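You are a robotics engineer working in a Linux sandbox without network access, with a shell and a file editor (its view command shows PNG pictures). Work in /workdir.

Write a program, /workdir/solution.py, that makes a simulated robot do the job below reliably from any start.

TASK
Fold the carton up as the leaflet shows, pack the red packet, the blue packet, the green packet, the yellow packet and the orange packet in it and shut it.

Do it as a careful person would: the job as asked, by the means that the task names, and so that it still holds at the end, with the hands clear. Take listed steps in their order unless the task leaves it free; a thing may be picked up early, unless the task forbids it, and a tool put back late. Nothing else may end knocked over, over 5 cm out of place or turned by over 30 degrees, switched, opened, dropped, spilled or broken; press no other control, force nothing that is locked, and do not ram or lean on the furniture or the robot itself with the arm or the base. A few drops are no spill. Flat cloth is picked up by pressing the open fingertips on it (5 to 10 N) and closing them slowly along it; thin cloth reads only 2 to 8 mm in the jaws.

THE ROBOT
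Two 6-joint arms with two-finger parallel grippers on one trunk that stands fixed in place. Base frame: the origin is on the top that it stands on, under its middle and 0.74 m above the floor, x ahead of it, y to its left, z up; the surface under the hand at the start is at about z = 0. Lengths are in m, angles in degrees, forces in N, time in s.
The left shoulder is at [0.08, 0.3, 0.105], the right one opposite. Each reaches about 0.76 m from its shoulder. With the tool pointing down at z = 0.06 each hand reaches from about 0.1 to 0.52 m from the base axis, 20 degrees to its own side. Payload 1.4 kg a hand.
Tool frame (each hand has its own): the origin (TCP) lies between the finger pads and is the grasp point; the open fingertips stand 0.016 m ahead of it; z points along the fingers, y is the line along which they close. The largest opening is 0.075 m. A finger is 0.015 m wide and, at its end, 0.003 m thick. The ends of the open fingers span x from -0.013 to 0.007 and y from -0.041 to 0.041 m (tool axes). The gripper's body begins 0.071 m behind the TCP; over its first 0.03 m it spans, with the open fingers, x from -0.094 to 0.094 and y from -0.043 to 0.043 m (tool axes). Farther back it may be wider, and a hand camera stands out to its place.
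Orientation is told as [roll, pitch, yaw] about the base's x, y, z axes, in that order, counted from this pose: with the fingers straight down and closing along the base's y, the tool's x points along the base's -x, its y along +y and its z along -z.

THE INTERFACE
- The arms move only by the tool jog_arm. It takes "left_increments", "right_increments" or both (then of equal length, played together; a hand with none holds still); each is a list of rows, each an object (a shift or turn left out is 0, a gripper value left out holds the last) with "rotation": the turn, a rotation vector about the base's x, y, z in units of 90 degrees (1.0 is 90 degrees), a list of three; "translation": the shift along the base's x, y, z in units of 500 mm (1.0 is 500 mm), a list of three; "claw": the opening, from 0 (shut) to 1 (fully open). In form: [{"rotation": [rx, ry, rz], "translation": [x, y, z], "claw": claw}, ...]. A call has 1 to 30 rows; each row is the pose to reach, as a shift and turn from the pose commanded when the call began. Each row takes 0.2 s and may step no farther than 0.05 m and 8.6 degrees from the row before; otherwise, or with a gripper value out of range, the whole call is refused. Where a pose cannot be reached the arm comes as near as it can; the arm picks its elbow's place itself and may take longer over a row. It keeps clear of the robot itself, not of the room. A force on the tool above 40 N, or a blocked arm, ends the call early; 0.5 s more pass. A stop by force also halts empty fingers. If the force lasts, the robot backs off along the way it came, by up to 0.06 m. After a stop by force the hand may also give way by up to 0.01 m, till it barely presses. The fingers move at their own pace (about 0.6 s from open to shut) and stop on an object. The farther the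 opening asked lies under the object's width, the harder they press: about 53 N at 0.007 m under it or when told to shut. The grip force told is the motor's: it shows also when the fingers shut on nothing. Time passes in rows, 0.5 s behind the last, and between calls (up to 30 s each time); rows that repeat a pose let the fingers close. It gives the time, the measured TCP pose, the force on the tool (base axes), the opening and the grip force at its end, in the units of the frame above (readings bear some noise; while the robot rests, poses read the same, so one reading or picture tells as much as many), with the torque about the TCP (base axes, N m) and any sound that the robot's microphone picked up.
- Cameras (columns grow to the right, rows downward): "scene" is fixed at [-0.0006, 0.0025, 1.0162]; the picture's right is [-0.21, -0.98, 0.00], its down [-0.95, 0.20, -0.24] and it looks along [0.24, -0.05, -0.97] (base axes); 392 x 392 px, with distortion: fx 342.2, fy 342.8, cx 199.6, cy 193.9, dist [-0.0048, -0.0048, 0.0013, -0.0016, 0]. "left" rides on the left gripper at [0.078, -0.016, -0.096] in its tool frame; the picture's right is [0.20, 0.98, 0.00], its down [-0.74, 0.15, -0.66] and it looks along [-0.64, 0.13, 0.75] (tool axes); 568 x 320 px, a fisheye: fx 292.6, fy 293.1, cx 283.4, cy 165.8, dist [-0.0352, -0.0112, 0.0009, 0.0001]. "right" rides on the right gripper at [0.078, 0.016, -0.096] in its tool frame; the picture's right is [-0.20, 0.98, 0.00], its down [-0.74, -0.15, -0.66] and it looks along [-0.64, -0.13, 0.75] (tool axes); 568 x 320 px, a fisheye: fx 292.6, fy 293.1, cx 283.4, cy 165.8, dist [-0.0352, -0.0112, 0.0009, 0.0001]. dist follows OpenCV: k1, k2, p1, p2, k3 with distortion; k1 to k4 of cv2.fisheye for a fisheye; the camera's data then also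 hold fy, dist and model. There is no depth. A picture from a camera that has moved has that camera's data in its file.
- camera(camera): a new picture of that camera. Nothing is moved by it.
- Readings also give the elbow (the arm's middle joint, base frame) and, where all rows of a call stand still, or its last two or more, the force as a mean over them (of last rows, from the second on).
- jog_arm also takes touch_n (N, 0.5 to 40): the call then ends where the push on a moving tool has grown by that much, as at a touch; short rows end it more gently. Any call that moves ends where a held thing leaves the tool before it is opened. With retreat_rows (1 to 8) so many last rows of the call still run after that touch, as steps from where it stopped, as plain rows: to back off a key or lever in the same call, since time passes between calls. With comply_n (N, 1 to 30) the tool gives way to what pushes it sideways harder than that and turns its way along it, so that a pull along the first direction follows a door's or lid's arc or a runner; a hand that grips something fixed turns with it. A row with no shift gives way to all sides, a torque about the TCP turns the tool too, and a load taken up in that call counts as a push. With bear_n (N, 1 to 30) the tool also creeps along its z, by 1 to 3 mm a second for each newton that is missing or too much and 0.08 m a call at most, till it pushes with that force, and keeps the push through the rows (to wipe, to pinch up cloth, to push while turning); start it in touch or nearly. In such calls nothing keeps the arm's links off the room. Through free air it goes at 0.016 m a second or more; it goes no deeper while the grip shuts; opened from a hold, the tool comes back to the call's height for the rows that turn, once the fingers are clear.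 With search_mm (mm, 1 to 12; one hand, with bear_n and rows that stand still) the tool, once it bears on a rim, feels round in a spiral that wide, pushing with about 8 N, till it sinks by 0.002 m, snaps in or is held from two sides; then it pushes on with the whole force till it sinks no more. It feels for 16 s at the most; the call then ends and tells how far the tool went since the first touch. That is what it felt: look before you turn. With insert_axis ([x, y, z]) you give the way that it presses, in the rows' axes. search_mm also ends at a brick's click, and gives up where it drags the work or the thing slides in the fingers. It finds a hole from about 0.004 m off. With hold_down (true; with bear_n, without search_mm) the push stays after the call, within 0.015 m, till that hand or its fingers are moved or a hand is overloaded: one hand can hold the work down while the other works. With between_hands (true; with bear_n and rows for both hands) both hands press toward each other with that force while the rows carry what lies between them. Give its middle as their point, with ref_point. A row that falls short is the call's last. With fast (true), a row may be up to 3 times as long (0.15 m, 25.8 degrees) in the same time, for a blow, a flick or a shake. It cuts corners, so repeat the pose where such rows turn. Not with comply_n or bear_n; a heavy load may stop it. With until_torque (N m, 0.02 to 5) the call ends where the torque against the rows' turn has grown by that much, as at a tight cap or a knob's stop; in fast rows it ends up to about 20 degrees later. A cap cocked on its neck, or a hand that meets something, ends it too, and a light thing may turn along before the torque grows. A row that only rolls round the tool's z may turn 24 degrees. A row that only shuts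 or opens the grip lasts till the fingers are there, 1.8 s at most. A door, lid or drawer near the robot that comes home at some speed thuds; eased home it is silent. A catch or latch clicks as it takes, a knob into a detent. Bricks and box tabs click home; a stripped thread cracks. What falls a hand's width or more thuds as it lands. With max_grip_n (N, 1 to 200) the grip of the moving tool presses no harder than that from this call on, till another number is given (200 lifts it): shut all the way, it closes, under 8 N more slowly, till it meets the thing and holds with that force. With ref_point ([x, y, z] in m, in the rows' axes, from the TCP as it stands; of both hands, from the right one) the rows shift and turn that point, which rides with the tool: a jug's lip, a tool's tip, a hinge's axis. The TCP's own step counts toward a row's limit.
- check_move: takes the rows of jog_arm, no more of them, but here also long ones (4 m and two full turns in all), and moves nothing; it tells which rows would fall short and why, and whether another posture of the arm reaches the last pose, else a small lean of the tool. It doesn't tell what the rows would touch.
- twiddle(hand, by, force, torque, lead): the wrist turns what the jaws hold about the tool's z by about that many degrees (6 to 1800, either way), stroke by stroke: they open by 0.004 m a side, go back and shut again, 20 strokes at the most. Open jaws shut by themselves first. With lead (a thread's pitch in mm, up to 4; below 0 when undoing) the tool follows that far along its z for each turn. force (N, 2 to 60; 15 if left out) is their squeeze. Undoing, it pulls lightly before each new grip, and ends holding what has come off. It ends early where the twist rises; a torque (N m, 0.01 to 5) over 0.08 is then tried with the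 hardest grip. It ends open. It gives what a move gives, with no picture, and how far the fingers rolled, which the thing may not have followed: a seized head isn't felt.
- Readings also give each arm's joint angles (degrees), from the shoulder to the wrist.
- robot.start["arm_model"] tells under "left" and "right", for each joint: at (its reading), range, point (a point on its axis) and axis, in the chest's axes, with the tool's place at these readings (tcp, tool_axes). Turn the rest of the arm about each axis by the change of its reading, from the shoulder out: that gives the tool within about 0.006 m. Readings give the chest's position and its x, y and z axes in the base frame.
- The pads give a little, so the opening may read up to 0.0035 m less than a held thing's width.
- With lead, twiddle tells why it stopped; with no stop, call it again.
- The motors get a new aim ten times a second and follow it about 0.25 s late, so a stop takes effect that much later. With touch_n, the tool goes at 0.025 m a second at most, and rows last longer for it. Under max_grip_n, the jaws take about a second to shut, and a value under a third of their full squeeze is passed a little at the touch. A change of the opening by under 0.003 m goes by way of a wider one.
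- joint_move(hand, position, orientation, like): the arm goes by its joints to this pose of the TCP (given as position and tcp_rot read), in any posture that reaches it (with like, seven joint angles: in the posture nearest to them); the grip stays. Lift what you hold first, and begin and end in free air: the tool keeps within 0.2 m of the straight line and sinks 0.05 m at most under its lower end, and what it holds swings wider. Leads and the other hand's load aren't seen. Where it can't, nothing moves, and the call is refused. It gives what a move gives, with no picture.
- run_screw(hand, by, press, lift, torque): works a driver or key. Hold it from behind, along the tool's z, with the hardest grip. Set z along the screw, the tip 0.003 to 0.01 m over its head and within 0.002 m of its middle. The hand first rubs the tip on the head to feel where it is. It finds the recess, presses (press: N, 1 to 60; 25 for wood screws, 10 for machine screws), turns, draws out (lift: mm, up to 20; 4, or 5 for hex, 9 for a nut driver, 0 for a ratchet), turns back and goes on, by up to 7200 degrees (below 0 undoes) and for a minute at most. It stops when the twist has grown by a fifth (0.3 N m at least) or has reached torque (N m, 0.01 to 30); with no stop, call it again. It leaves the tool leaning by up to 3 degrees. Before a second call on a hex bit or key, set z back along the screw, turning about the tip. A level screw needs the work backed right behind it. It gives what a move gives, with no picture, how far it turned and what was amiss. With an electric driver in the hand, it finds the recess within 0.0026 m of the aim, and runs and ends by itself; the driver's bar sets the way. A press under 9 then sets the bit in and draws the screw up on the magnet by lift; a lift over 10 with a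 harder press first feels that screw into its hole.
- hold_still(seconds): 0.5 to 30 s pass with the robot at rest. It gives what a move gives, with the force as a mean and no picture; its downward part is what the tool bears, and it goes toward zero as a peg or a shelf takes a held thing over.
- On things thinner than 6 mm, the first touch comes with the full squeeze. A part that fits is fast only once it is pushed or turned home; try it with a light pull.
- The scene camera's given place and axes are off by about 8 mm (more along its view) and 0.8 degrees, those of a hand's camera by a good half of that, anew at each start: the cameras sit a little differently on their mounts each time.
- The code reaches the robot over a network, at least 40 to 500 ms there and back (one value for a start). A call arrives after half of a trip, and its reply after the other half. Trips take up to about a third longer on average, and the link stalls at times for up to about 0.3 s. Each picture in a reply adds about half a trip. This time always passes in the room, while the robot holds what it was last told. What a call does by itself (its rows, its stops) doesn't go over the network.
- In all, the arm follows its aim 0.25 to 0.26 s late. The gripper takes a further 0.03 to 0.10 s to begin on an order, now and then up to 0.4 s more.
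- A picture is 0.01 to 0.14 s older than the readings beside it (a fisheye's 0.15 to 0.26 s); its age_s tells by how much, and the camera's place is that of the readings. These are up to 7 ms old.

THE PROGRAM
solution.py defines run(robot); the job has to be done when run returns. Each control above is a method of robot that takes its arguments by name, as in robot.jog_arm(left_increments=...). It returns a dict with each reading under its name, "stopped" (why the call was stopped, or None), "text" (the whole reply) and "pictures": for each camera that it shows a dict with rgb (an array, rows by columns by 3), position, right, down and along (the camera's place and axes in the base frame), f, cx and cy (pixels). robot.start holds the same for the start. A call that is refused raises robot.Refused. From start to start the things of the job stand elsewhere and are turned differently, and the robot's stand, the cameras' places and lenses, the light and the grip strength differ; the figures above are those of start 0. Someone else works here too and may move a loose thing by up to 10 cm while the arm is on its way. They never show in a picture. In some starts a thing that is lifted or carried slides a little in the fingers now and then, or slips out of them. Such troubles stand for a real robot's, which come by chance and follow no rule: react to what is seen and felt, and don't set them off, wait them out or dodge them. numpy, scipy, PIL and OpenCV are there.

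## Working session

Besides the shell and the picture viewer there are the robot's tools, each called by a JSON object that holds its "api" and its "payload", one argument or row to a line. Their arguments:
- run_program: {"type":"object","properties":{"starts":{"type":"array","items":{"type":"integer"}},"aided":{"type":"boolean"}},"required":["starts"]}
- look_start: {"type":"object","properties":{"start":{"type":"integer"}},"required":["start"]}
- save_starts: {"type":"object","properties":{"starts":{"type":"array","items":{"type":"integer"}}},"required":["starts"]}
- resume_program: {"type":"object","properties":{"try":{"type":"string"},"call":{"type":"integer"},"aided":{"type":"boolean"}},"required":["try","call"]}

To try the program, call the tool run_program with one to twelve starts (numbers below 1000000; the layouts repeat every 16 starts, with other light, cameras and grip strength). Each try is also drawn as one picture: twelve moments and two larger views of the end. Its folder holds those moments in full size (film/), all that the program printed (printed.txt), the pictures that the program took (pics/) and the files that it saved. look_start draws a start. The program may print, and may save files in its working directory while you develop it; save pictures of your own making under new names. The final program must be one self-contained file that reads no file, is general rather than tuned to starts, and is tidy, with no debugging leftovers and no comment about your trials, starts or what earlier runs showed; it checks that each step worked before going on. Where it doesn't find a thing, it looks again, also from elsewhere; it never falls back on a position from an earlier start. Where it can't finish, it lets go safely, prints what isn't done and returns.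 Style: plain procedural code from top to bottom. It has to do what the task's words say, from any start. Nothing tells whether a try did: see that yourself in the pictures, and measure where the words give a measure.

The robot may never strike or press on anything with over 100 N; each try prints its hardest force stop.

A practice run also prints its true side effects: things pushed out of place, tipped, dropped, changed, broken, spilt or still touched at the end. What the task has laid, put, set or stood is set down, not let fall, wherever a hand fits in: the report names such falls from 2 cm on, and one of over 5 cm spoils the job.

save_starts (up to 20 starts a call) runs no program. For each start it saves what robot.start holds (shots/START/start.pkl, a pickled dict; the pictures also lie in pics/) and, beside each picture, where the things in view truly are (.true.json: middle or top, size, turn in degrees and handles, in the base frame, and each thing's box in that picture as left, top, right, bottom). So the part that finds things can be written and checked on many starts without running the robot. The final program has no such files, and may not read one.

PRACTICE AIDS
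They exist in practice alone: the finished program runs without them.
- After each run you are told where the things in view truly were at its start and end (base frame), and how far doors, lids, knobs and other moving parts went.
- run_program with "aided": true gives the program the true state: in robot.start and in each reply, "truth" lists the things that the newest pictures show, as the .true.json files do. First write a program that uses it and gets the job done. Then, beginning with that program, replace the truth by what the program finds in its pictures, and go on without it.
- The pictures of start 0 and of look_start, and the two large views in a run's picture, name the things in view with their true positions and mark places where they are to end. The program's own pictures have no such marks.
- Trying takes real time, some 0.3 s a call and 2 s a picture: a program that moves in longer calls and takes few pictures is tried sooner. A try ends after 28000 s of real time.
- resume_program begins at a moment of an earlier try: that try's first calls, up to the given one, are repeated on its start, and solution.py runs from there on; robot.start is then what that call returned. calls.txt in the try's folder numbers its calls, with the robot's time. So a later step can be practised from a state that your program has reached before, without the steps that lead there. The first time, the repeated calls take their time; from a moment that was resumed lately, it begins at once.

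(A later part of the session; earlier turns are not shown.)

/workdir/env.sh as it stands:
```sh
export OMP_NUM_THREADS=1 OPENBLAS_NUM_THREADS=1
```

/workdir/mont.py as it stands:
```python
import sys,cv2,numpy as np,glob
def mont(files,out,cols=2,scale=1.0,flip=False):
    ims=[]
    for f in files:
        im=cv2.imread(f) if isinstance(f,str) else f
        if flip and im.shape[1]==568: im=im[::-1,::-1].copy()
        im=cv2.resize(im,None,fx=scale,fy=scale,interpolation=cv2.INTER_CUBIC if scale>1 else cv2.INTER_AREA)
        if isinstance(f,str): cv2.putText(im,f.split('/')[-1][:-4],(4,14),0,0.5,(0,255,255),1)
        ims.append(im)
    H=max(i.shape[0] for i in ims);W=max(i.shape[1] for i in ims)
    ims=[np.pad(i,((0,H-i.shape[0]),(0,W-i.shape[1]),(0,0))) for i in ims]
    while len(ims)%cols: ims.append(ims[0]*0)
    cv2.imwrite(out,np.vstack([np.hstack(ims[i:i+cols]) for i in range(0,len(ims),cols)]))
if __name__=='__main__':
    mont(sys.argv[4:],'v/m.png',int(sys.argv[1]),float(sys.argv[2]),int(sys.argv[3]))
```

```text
truly, at the end (base frame, m): left order board middle [0.327, 0.276, 0.005], turned 17.0 degrees; right order board middle [0.345, -0.319, 0.005], turned -172.0 degrees; carton wall top middle [0.267, 0.087, 0.047], turned to 80.7 degrees (shut 90.0, open 0.0); carton front wall middle [0.266, 0.091, 0.024], turned to 89.4 degrees (shut 90.0, open 0.0); carton inner wall middle [0.267, 0.084, 0.026], turned to 98.2 degrees (shut 90.0, open 0.0); carton back wall middle [0.283, -0.043, 0.024], turned to 87.4 degrees (shut 90.0, open 0.0); carton lid middle [0.276, 0.017, 0.043], turned to 95.5 degrees (shut 90.0, open 0.0); carton left side middle [0.37, 0.036, 0.024], turned to 90.4 degrees (shut 90.0, open 0.0); carton right side middle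 [0.179, 0.012, 0.024], turned to 89.7 degrees (shut 90.0, open 0.0); carton right lid wing middle [0.185, 0.008, 0.026], turned to 93.3 degrees (shut 90.0, open 0.0); orange t-shirt middle [0.411, 0.579, 0.035], its own corners (two of the hem, then the upper outer ends) [[0.383, 0.545, 0.006], [0.394, 0.603, 0.005], [0.379, 0.665, 0.005], [0.448, 0.531, 0.005]], the middle of its top edge [0.427, 0.635, 0.026], 20% lying open; blue washing tub middle [0.4, 0.58, 0.035], turned -90.0 degrees; dish cloth middle [0.116, 0.594, 0.0], its own corners [[-0.011, 0.724, 0.001], [-0.016, 0.475, 0.001], [0.237, 0.468, 0.001], [0.241, 0.717, 0.001]], 100% lying open; white basket divider middle [0.337, 0.47, -0.181], turned -90.0 degrees; grey post middle [0.395, 0.5, -0.162], turned 90.0 degrees
truly, parts that move: carton right lid wing turns from 90 (shut) to 0 (open) degrees: 0 at the start, 0 to 157.5 on the way, 93.3 at the end; carton right back ear turns from 90 (shut) to 0 (open) degrees: 0 at the start, -31.6 to 152.8 on the way, 89.6 at the end; carton lid flap turns from 90 (shut) to 0 (open) degrees: 0 at the start, -20.1 to 120.3 on the way, 84.1 at the end; carton left lid wing turns from 90 (shut) to 0 (open) degrees: 0 at the start, 0 to 158.6 on the way, 93.9 at the end; carton lid turns from 90 (shut) to 0 (open) degrees: -0 at the start, -0.7 to 95.5 on the way, 95.5 at the end; carton left back ear turns from 90 (shut) to 0 (open) degrees: 0 at the start, -33.4 to 152.7 on the way, 90.4 at the end; carton left side turns from 90 (shut) to 0 (open) degrees: 0 at the start, 0 to 148.1 on the way, 90.4 at the end; carton left front ear turns from 90 (shut) to 0 (open) degrees: -0 at the start, -33.5 to 153.6 on the way, 89.6 at the end
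The carton is folded, packed and shut.

start 5014: the program ran to its end; ended at 945 s after 355 calls; force stops 0; side effects: none; picture: runs/098_start5014/film.png
truly, at the start (base frame, m): carton middle [0.171, -0.059, 0.002], turned -94.0 degrees; red packet middle [0.337, 0.302, 0.019], turned -28.0 degrees; carton inside top [0.173, -0.06, 0.003], turned -94.0 degrees; blue packet middle [0.259, 0.282, 0.018], turned -28.0 degrees; green packet middle [0.285, 0.205, 0.019], turned -28.0 degrees; yellow packet middle [0.287, -0.288, 0.018], turned 12.0 degrees; orange packet middle [0.343, -0.358, 0.018], turned 12.0 degrees; right order board middle [0.315, -0.323, 0.005], turned -78.0 degrees; left order board middle [0.285, 0.268, 0.005], turned -118.0 degrees; carton right lid wing middle [0.338, -0.181, 0.002], turned to 0.0 degrees (shut 90.0, open 0.0); carton right back ear middle [0.25, -0.185, 0.002], turned to 0.0 degrees (shut 90.0, open 0.0); carton lid flap middle [0.423, -0.079, 0.002], turned to 0.0 degrees (shut 90.0, open 0.0); carton lid middle [0.344, -0.073, 0.002], turned to -0.0 degrees (shut 90.0, open 0.0); carton left lid wing middle [0.355, 0.036, 0.002], turned to 0.0 degrees (shut 90.0, open 0.0); carton right side middle [0.162, -0.178, 0.002], turned to 0.0 degrees (shut 90.0, open 0.0); carton back wall middle [0.26, -0.066, 0.002], turned to -0.0 degrees (shut 90.0, open 0.0)
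truly, at the end (base frame, m): left order board middle [0.285, 0.268, 0.005], turned -118.0 degrees; right order board middle [0.315, -0.324, 0.005], turned -78.0 degrees; carton wall top middle [0.264, 0.082, 0.047], turned to 81.6 degrees (shut 90.0, open 0.0); carton front wall middle [0.264, 0.085, 0.024], turned to 89.4 degrees (shut 90.0, open 0.0); carton inner wall middle [0.265, 0.078, 0.025], turned to 97.4 degrees (shut 90.0, open 0.0); carton back wall middle [0.281, -0.048, 0.024], turned to 87.4 degrees (shut 90.0, open 0.0); carton lid middle [0.273, 0.012, 0.043], turned to 95.6 degrees (shut 90.0, open 0.0); carton left side middle [0.368, 0.031, 0.024], turned to 90.6 degrees (shut 90.0, open 0.0); carton right lid wing middle [0.182, 0.002, 0.026], turned to 92.1 degrees (shut 90.0, open 0.0); carton right side middle [0.176, 0.007, 0.024], turned to 89.7 degrees (shut 90.0, open 0.0); orange t-shirt middle [0.411, 0.579, 0.035], its own corners (two of the hem, then the upper outer ends) [[0.383, 0.545, 0.006], [0.394, 0.603, 0.005], [0.379, 0.665, 0.005], [0.448, 0.531, 0.005]], the middle of its top edge [0.427, 0.635, 0.026], 20% lying open; blue washing tub middle [0.4, 0.58, 0.035], turned -90.0 degrees; dish cloth middle [0.116, 0.594, 0.0], its own corners [[-0.011, 0.724, 0.001], [-0.016, 0.475, 0.001], [0.237, 0.468, 0.001], [0.241, 0.717, 0.001]], 100% lying open; carton leaflet middle [0.595, 0.057, 0.133], turned -104.0 degrees
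truly, parts that move: carton right lid wing turns from 90 (shut) to 0 (open) degrees: 0 at the start, 0 to 156.3 on the way, 92.1 at the end; carton right back ear turns from 90 (shut) to 0 (open) degrees: 0 at the start, -32 to 152.4 on the way, 89.6 at the end; carton lid flap turns from 90 (shut) to 0 (open) degrees: 0 at the start, -16.3 to 109.7 on the way, 84 at the end; carton lid turns from 90 (shut) to 0 (open) degrees: -0 at the start, -1 to 95.6 on the way, 95.6 at the end; carton left lid wing turns from 90 (shut) to 0 (open) degrees: 0 at the start, 0 to 158.2 on the way, 93.7 at the end; carton right side turns from 90 (shut) to 0 (open) degrees: 0 at the start, 0 to 147.7 on the way, 89.7 at the end; carton back wall turns from 90 (shut) to 0 (open) degrees: -0 at the start, -1 to 90.6 on the way, 87.4 at the end; carton left side turns from 90 (shut) to 0 (open) degrees: 0 at the start, 0 to 148 on the way, 90.6 at the end
raising the left side wall: the finger slid off the edge
The carton is folded, packed and shut.

start 5015: the program ran to its end; ended at 959 s after 332 calls; force stops 0; side effects: none; picture: runs/098_start5015/film.png
truly, at the start (base frame, m): carton middle [0.213, -0.088, 0.002], turned -56.0 degrees; red packet middle [0.311, 0.195, 0.019], turned -168.0 degrees; carton inside top [0.214, -0.087, 0.003], turned -56.0 degrees; blue packet middle [0.358, 0.261, 0.018], turned -168.0 degrees; green packet middle [0.288, 0.303, 0.019], turned -168.0 degrees; yellow packet middle [0.37, -0.449, 0.018], turned -115.0 degrees; orange packet middle [0.281, -0.452, 0.018], turned -115.0 degrees; left order board middle [0.329, 0.255, 0.005], turned 102.0 degrees; right order board middle [0.326, -0.451, 0.005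], turned 155.0 degrees; carton left lid wing middle [0.299, 0.1, 0.002], turned to 0.0 degrees (shut 90.0, open 0.0); carton lid flap middle [0.423, 0.053, 0.002], turned to 0.0 degrees (shut 90.0, open 0.0); carton right front ear middle [0.203, -0.238, 0.002], turned to -0.0 degrees (shut 90.0, open 0.0); orange t-shirt middle [0.411, 0.579, 0.035], its own corners (two of the hem, then the upper outer ends) [[0.383, 0.545, 0.006], [0.394, 0.603, 0.005], [0.379, 0.665, 0.005], [0.448, 0.531, 0.005]], the middle of its top edge [0.427, 0.635, 0.026], 20% lying open; blue washing tub middle [0.4, 0.58, 0.035], turned -90.0 degrees; carton lid middle [0.357, 0.008, 0.002], turned to -0.0 degrees (shut 90.0, open 0.0); carton left back ear middle [0.22, 0.06, 0.002], turned to 0.0 degrees (shut 90.0, open 0.0)
truly, at the end (base frame, m): left order board middle [0.329, 0.255, 0.005], turned 102.0 degrees; right order board middle [0.326, -0.451, 0.005], turned 155.0 degrees; carton wall top middle [0.264, 0.082, 0.047], turned to 83.2 degrees (shut 90.0, open 0.0); carton front wall middle [0.264, 0.086, 0.024], turned to 89.4 degrees (shut 90.0, open 0.0); carton inner wall middle [0.265, 0.079, 0.025], turned to 95.8 degrees (shut 90.0, open 0.0); carton back wall middle [0.283, -0.047, 0.024], turned to 87.4 degrees (shut 90.0, open 0.0); carton lid middle [0.274, 0.013, 0.043], turned to 95.7 degrees (shut 90.0, open 0.0); carton left side middle [0.369, 0.033, 0.024], turned to 90.1 degrees (shut 90.0, open 0.0); carton right lid wing middle [0.184, 0.001, 0.026], turned to 92.9 degrees (shut 90.0, open 0.0); carton right side middle [0.178, 0.006, 0.024], turned to 89.8 degrees (shut 90.0, open 0.0); orange t-shirt middle [0.411, 0.579, 0.035], its own corners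 (two of the hem, then the upper outer ends) [[0.383, 0.545, 0.006], [0.394, 0.603, 0.005], [0.379, 0.665, 0.005], [0.448, 0.531, 0.005]], the middle of its top edge [0.427, 0.635, 0.026], 20% lying open; blue washing tub middle [0.4, 0.58, 0.035], turned -90.0 degrees; dish cloth middle [0.116, 0.594, 0.0], its own corners [[-0.011, 0.724, 0.001], [-0.016, 0.475, 0.001], [0.237, 0.468, 0.001], [0.241, 0.717, 0.001]], 100% lying open; carton leaflet middle [0.63, -0.1, 0.133], turned -94.0 degrees
truly, parts that move: carton left lid wing turns from 90 (shut) to 0 (open) degrees: 0 at the start, 0 to 158.1 on the way, 93.8 at the end; carton lid flap turns from 90 (shut) to 0 (open) degrees: 0 at the start, -17.6 to 112.8 on the way, 83.9 at the end; carton right front ear turns from 90 (shut) to 0 (open) degrees: -0 at the start, -28.7 to 151.8 on the way, 89.6 at the end; carton lid turns from 90 (shut) to 0 (open) degrees: -0 at the start, -0.8 to 95.7 on the way, 95.7 at the end; carton left back ear turns from 90 (shut) to 0 (open) degrees: 0 at the start, -34.5 to 151.6 on the way, 90.1 at the end; carton left side turns from 90 (shut) to 0 (open) degrees: 0 at the start, 0 to 148.3 on the way, 90.1 at the end; carton right side turns from 90 (shut) to 0 (open) degrees: 0 at the start, 0 to 146.9 on the way, 89.8 at the end; carton back wall turns from 90 (shut) to 0 (open) degrees: -0 at the start, -1.2 to 90.6 on the way, 87.4 at the end
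The carton is folded, packed and shut.

start 5017: the program ran to its end; ended at 924 s after 370 calls; force stops 0; side effects: none; picture: runs/098_start5017/film.png
truly, at the start (base frame, m): carton middle [0.186, 0.096, 0.002], turned -120.0 degrees; red packet middle [0.124, 0.522, 0.019], turned 98.0 degrees; blue packet middle [0.187, 0.471, 0.018], turned 98.0 degrees; green packet middle [0.232, 0.538, 0.019], turned 98.0 degrees; yellow packet middle [0.326, -0.287, 0.018], turned 130.0 degrees; orange packet middle [0.361, -0.204, 0.018], turned 130.0 degrees; right order board middle [0.344, -0.246, 0.005], turned 40.0 degrees; carton left back ear middle [0.322, 0.156, 0.002], turned to 0.0 degrees (shut 90.0, open 0.0); carton leaflet middle [0.616, 0.262, 0.133], turned -82.0 degrees; carton left side middle [0.245, 0.2, 0.002], turned to 0.0 degrees (shut 90.0, open 0.0); carton left lid wing middle [0.393, 0.104, 0.002], turned to 0.0 degrees (shut 90.0, open 0.0); carton left front ear middle [0.165, 0.245, 0.002], turned to -0.0 degrees (shut 90.0, open 0.0); carton right lid wing middle [0.286, -0.085, 0.002], turned to 0.0 degrees (shut 90.0, open 0.0); carton lid flap middle [0.406, -0.028, 0.002], turned to 0.0 degrees (shut 90.0, open 0.0); carton back wall middle [0.264, 0.052, 0.002], turned to -0.0 degrees (shut 90.0, open 0.0); carton lid middle [0.337, 0.011, 0.002], turned to -0.0 degrees (shut 90.0, open 0.0)
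truly, at the end (base frame, m): right order board middle [0.347, -0.253, 0.005], turned 38.0 degrees; carton wall top middle [0.262, 0.087, 0.047], turned to 81.7 degrees (shut 90.0, open 0.0); carton front wall middle [0.262, 0.091, 0.024], turned to 89.4 degrees (shut 90.0, open 0.0); carton inner wall middle [0.262, 0.084, 0.025], turned to 97.3 degrees (shut 90.0, open 0.0); left order board middle [0.182, 0.501, 0.005], turned 8.0 degrees; carton back wall middle [0.276, -0.043, 0.024], turned to 87.4 degrees (shut 90.0, open 0.0); carton lid middle [0.27, 0.017, 0.043], turned to 95.7 degrees (shut 90.0, open 0.0); carton left side middle [0.365, 0.035, 0.024], turned to 90.4 degrees (shut 90.0, open 0.0); carton right side middle [0.173, 0.014, 0.024], turned to 89.8 degrees (shut 90.0, open 0.0); carton right lid wing middle [0.179, 0.009, 0.026], turned to 92.8 degrees (shut 90.0, open 0.0); carton leaflet middle [0.616, 0.262, 0.133], turned -82.0 degrees
truly, parts that move: carton left back ear turns from 90 (shut) to 0 (open) degrees: 0 at the start, -37.2 to 152.8 on the way, 89.4 at the end; carton left side turns from 90 (shut) to 0 (open) degrees: 0 at the start, 0 to 148.9 on the way, 90.4 at the end; carton left lid wing turns from 90 (shut) to 0 (open) degrees: 0 at the start, 0 to 159.9 on the way, 94.7 at the end; carton left front ear turns from 90 (shut) to 0 (open) degrees: -0 at the start, -37.3 to 153.9 on the way, 89.6 at the end; carton right lid wing turns from 90 (shut) to 0 (open) degrees: 0 at the start, 0 to 157.6 on the way, 92.8 at the end; carton lid flap turns from 90 (shut) to 0 (open) degrees: 0 at the start, -19.2 to 113.2 on the way, 83.9 at the end; carton back wall turns from 90 (shut) to 0 (open) degrees: -0 at the start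, -0.9 to 90.6 on the way, 87.4 at the end; carton lid turns from 90 (shut) to 0 (open) degrees: -0 at the start, -1 to 95.7 on the way, 95.7 at the end
raising the left side wall: the finger slid off the edge
The carton is folded, packed and shut.
```

```bash
cd /workdir && md5sum solution.py old/solution_098.py && cat t76.py && . ./env.sh && python3 t76.py 098 && ls -la v/m.png
```

```text
d59438804144819d0a9bee4450596991  solution.py
d59438804144819d0a9bee4450596991  old/solution_098.py
import glob,sys,cv2,numpy as np,os
from mont import mont
out=[]
for d in sorted(glob.glob(f'runs/{sys.argv[1]}_start*/')):
    P=sorted(glob.glob(d+'pics/*.png'),key=lambda p:int(os.path.basename(p).split('_')[0]))
    n=[int(os.path.basename(p).split('_')[0]) for p in P]
    single=[p for i,p in enumerate(P) if n[i]-1 not in n and n[i]+1 not in n]
    a=cv2.imread(single[-1])[::-1,::-1][60:,:420];a=cv2.resize(a,(300,186))
    b=cv2.imread([p for p in P if 'left' in p][-1])[::-1,::-1][40:,60:512];b=cv2.resize(b,(300,186))
    cv2.putText(a,d.split('start')[1][:-1],(4,14),0,.5,(0,255,255),1);out+=[a,b]
mont(out,'v/m.png',4)
-rw-r--r-- 1 agent agent 2223403 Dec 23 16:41 v/m.png
```

View /workdir/v/m.png

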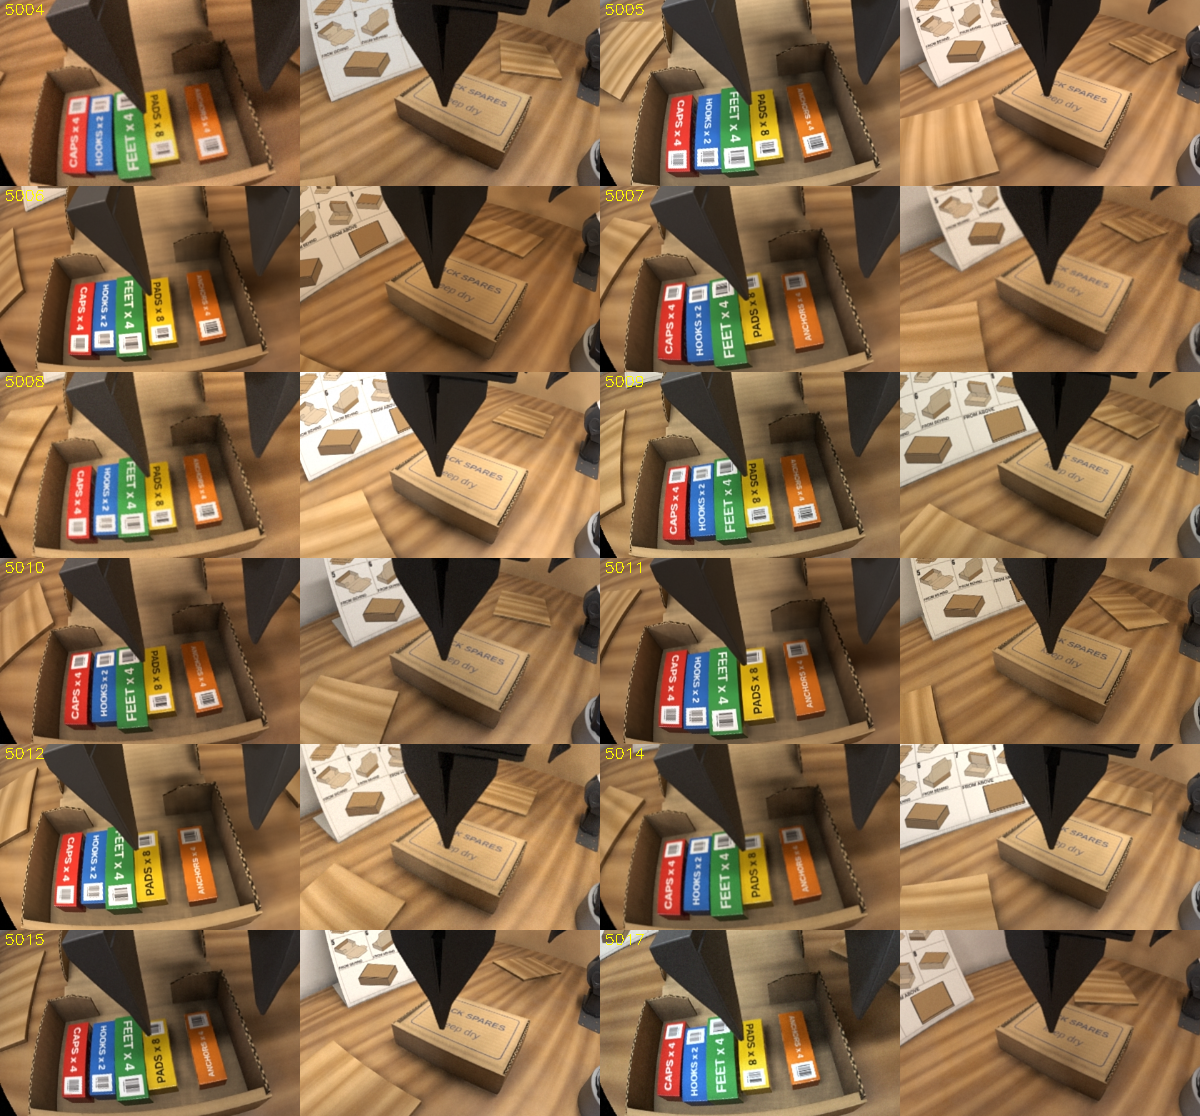

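```bash
cd /workdir && ls runs/098_start5004/ && cat runs/098_start5004/printed.txt && ls runs | grep 098; wc solution.py; grep -n "open(\|imwrite\|np.save\|truth" solution.py
```

```text
calls.txt
film
film.png
pics
printed.txt
solution.py
packing the blue packet: it is not under the fingers
packing the blue packet: it is not in the fingers
The carton is folded, packed and shut.
098_start5004
098_start5005
098_start5006
098_start5007
098_start5008
098_start5009
098_start5010
098_start5011
098_start5012
098_start5014
098_start5015
098_start5017
 1662  9408 74066 solution.py
```

View /workdir/runs/098_start5004/film.png

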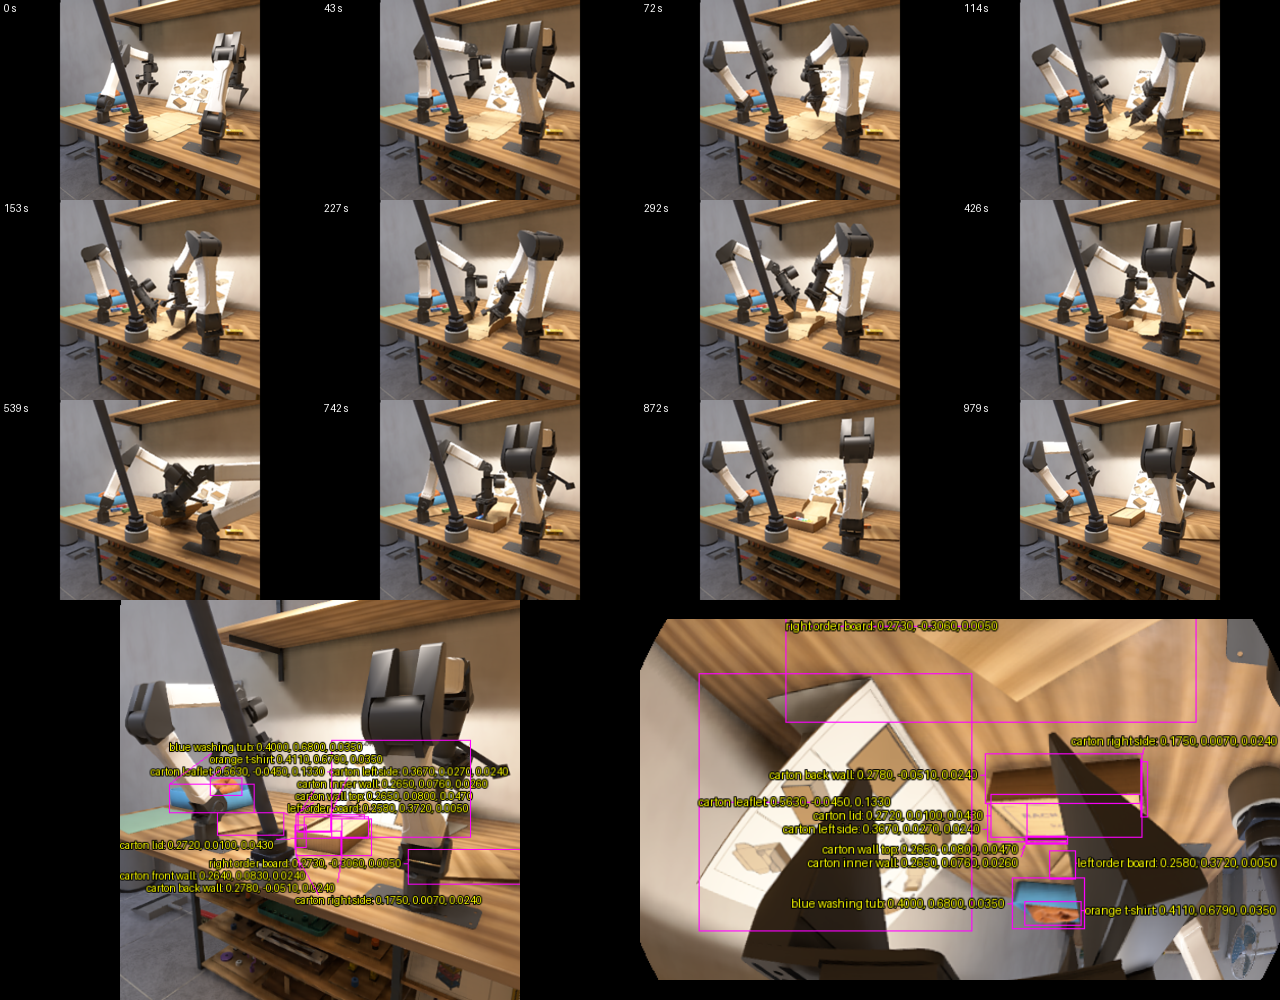

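```bash
cd /workdir && for d in runs/098_start*; do echo "$d $(md5sum < $d/solution.py | cut -c1-8)"; cat $d/printed.txt; done
```

```text
runs/098_start5004 d5943880
packing the blue packet: it is not under the fingers
packing the blue packet: it is not in the fingers
The carton is folded, packed and shut.
runs/098_start5005 d5943880
raising the right side wall: the finger slid off the edge
The carton is folded, packed and shut.
runs/098_start5006 d5943880
The carton is folded, packed and shut.
runs/098_start5007 d5943880
The carton is folded, packed and shut.
runs/098_start5008 d5943880
The carton is folded, packed and shut.
runs/098_start5009 d5943880
The carton is folded, packed and shut.
runs/098_start5010 d5943880
The carton is folded, packed and shut.
runs/098_start5011 d5943880
The carton is folded, packed and shut.
runs/098_start5012 d5943880
The carton is folded, packed and shut.
runs/098_start5014 d5943880
raising the left side wall: the finger slid off the edge
The carton is folded, packed and shut.
runs/098_start5015 d5943880
The carton is folded, packed and shut.
runs/098_start5017 d5943880
raising the left side wall: the finger slid off the edge
The carton is folded, packed and shut.
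```

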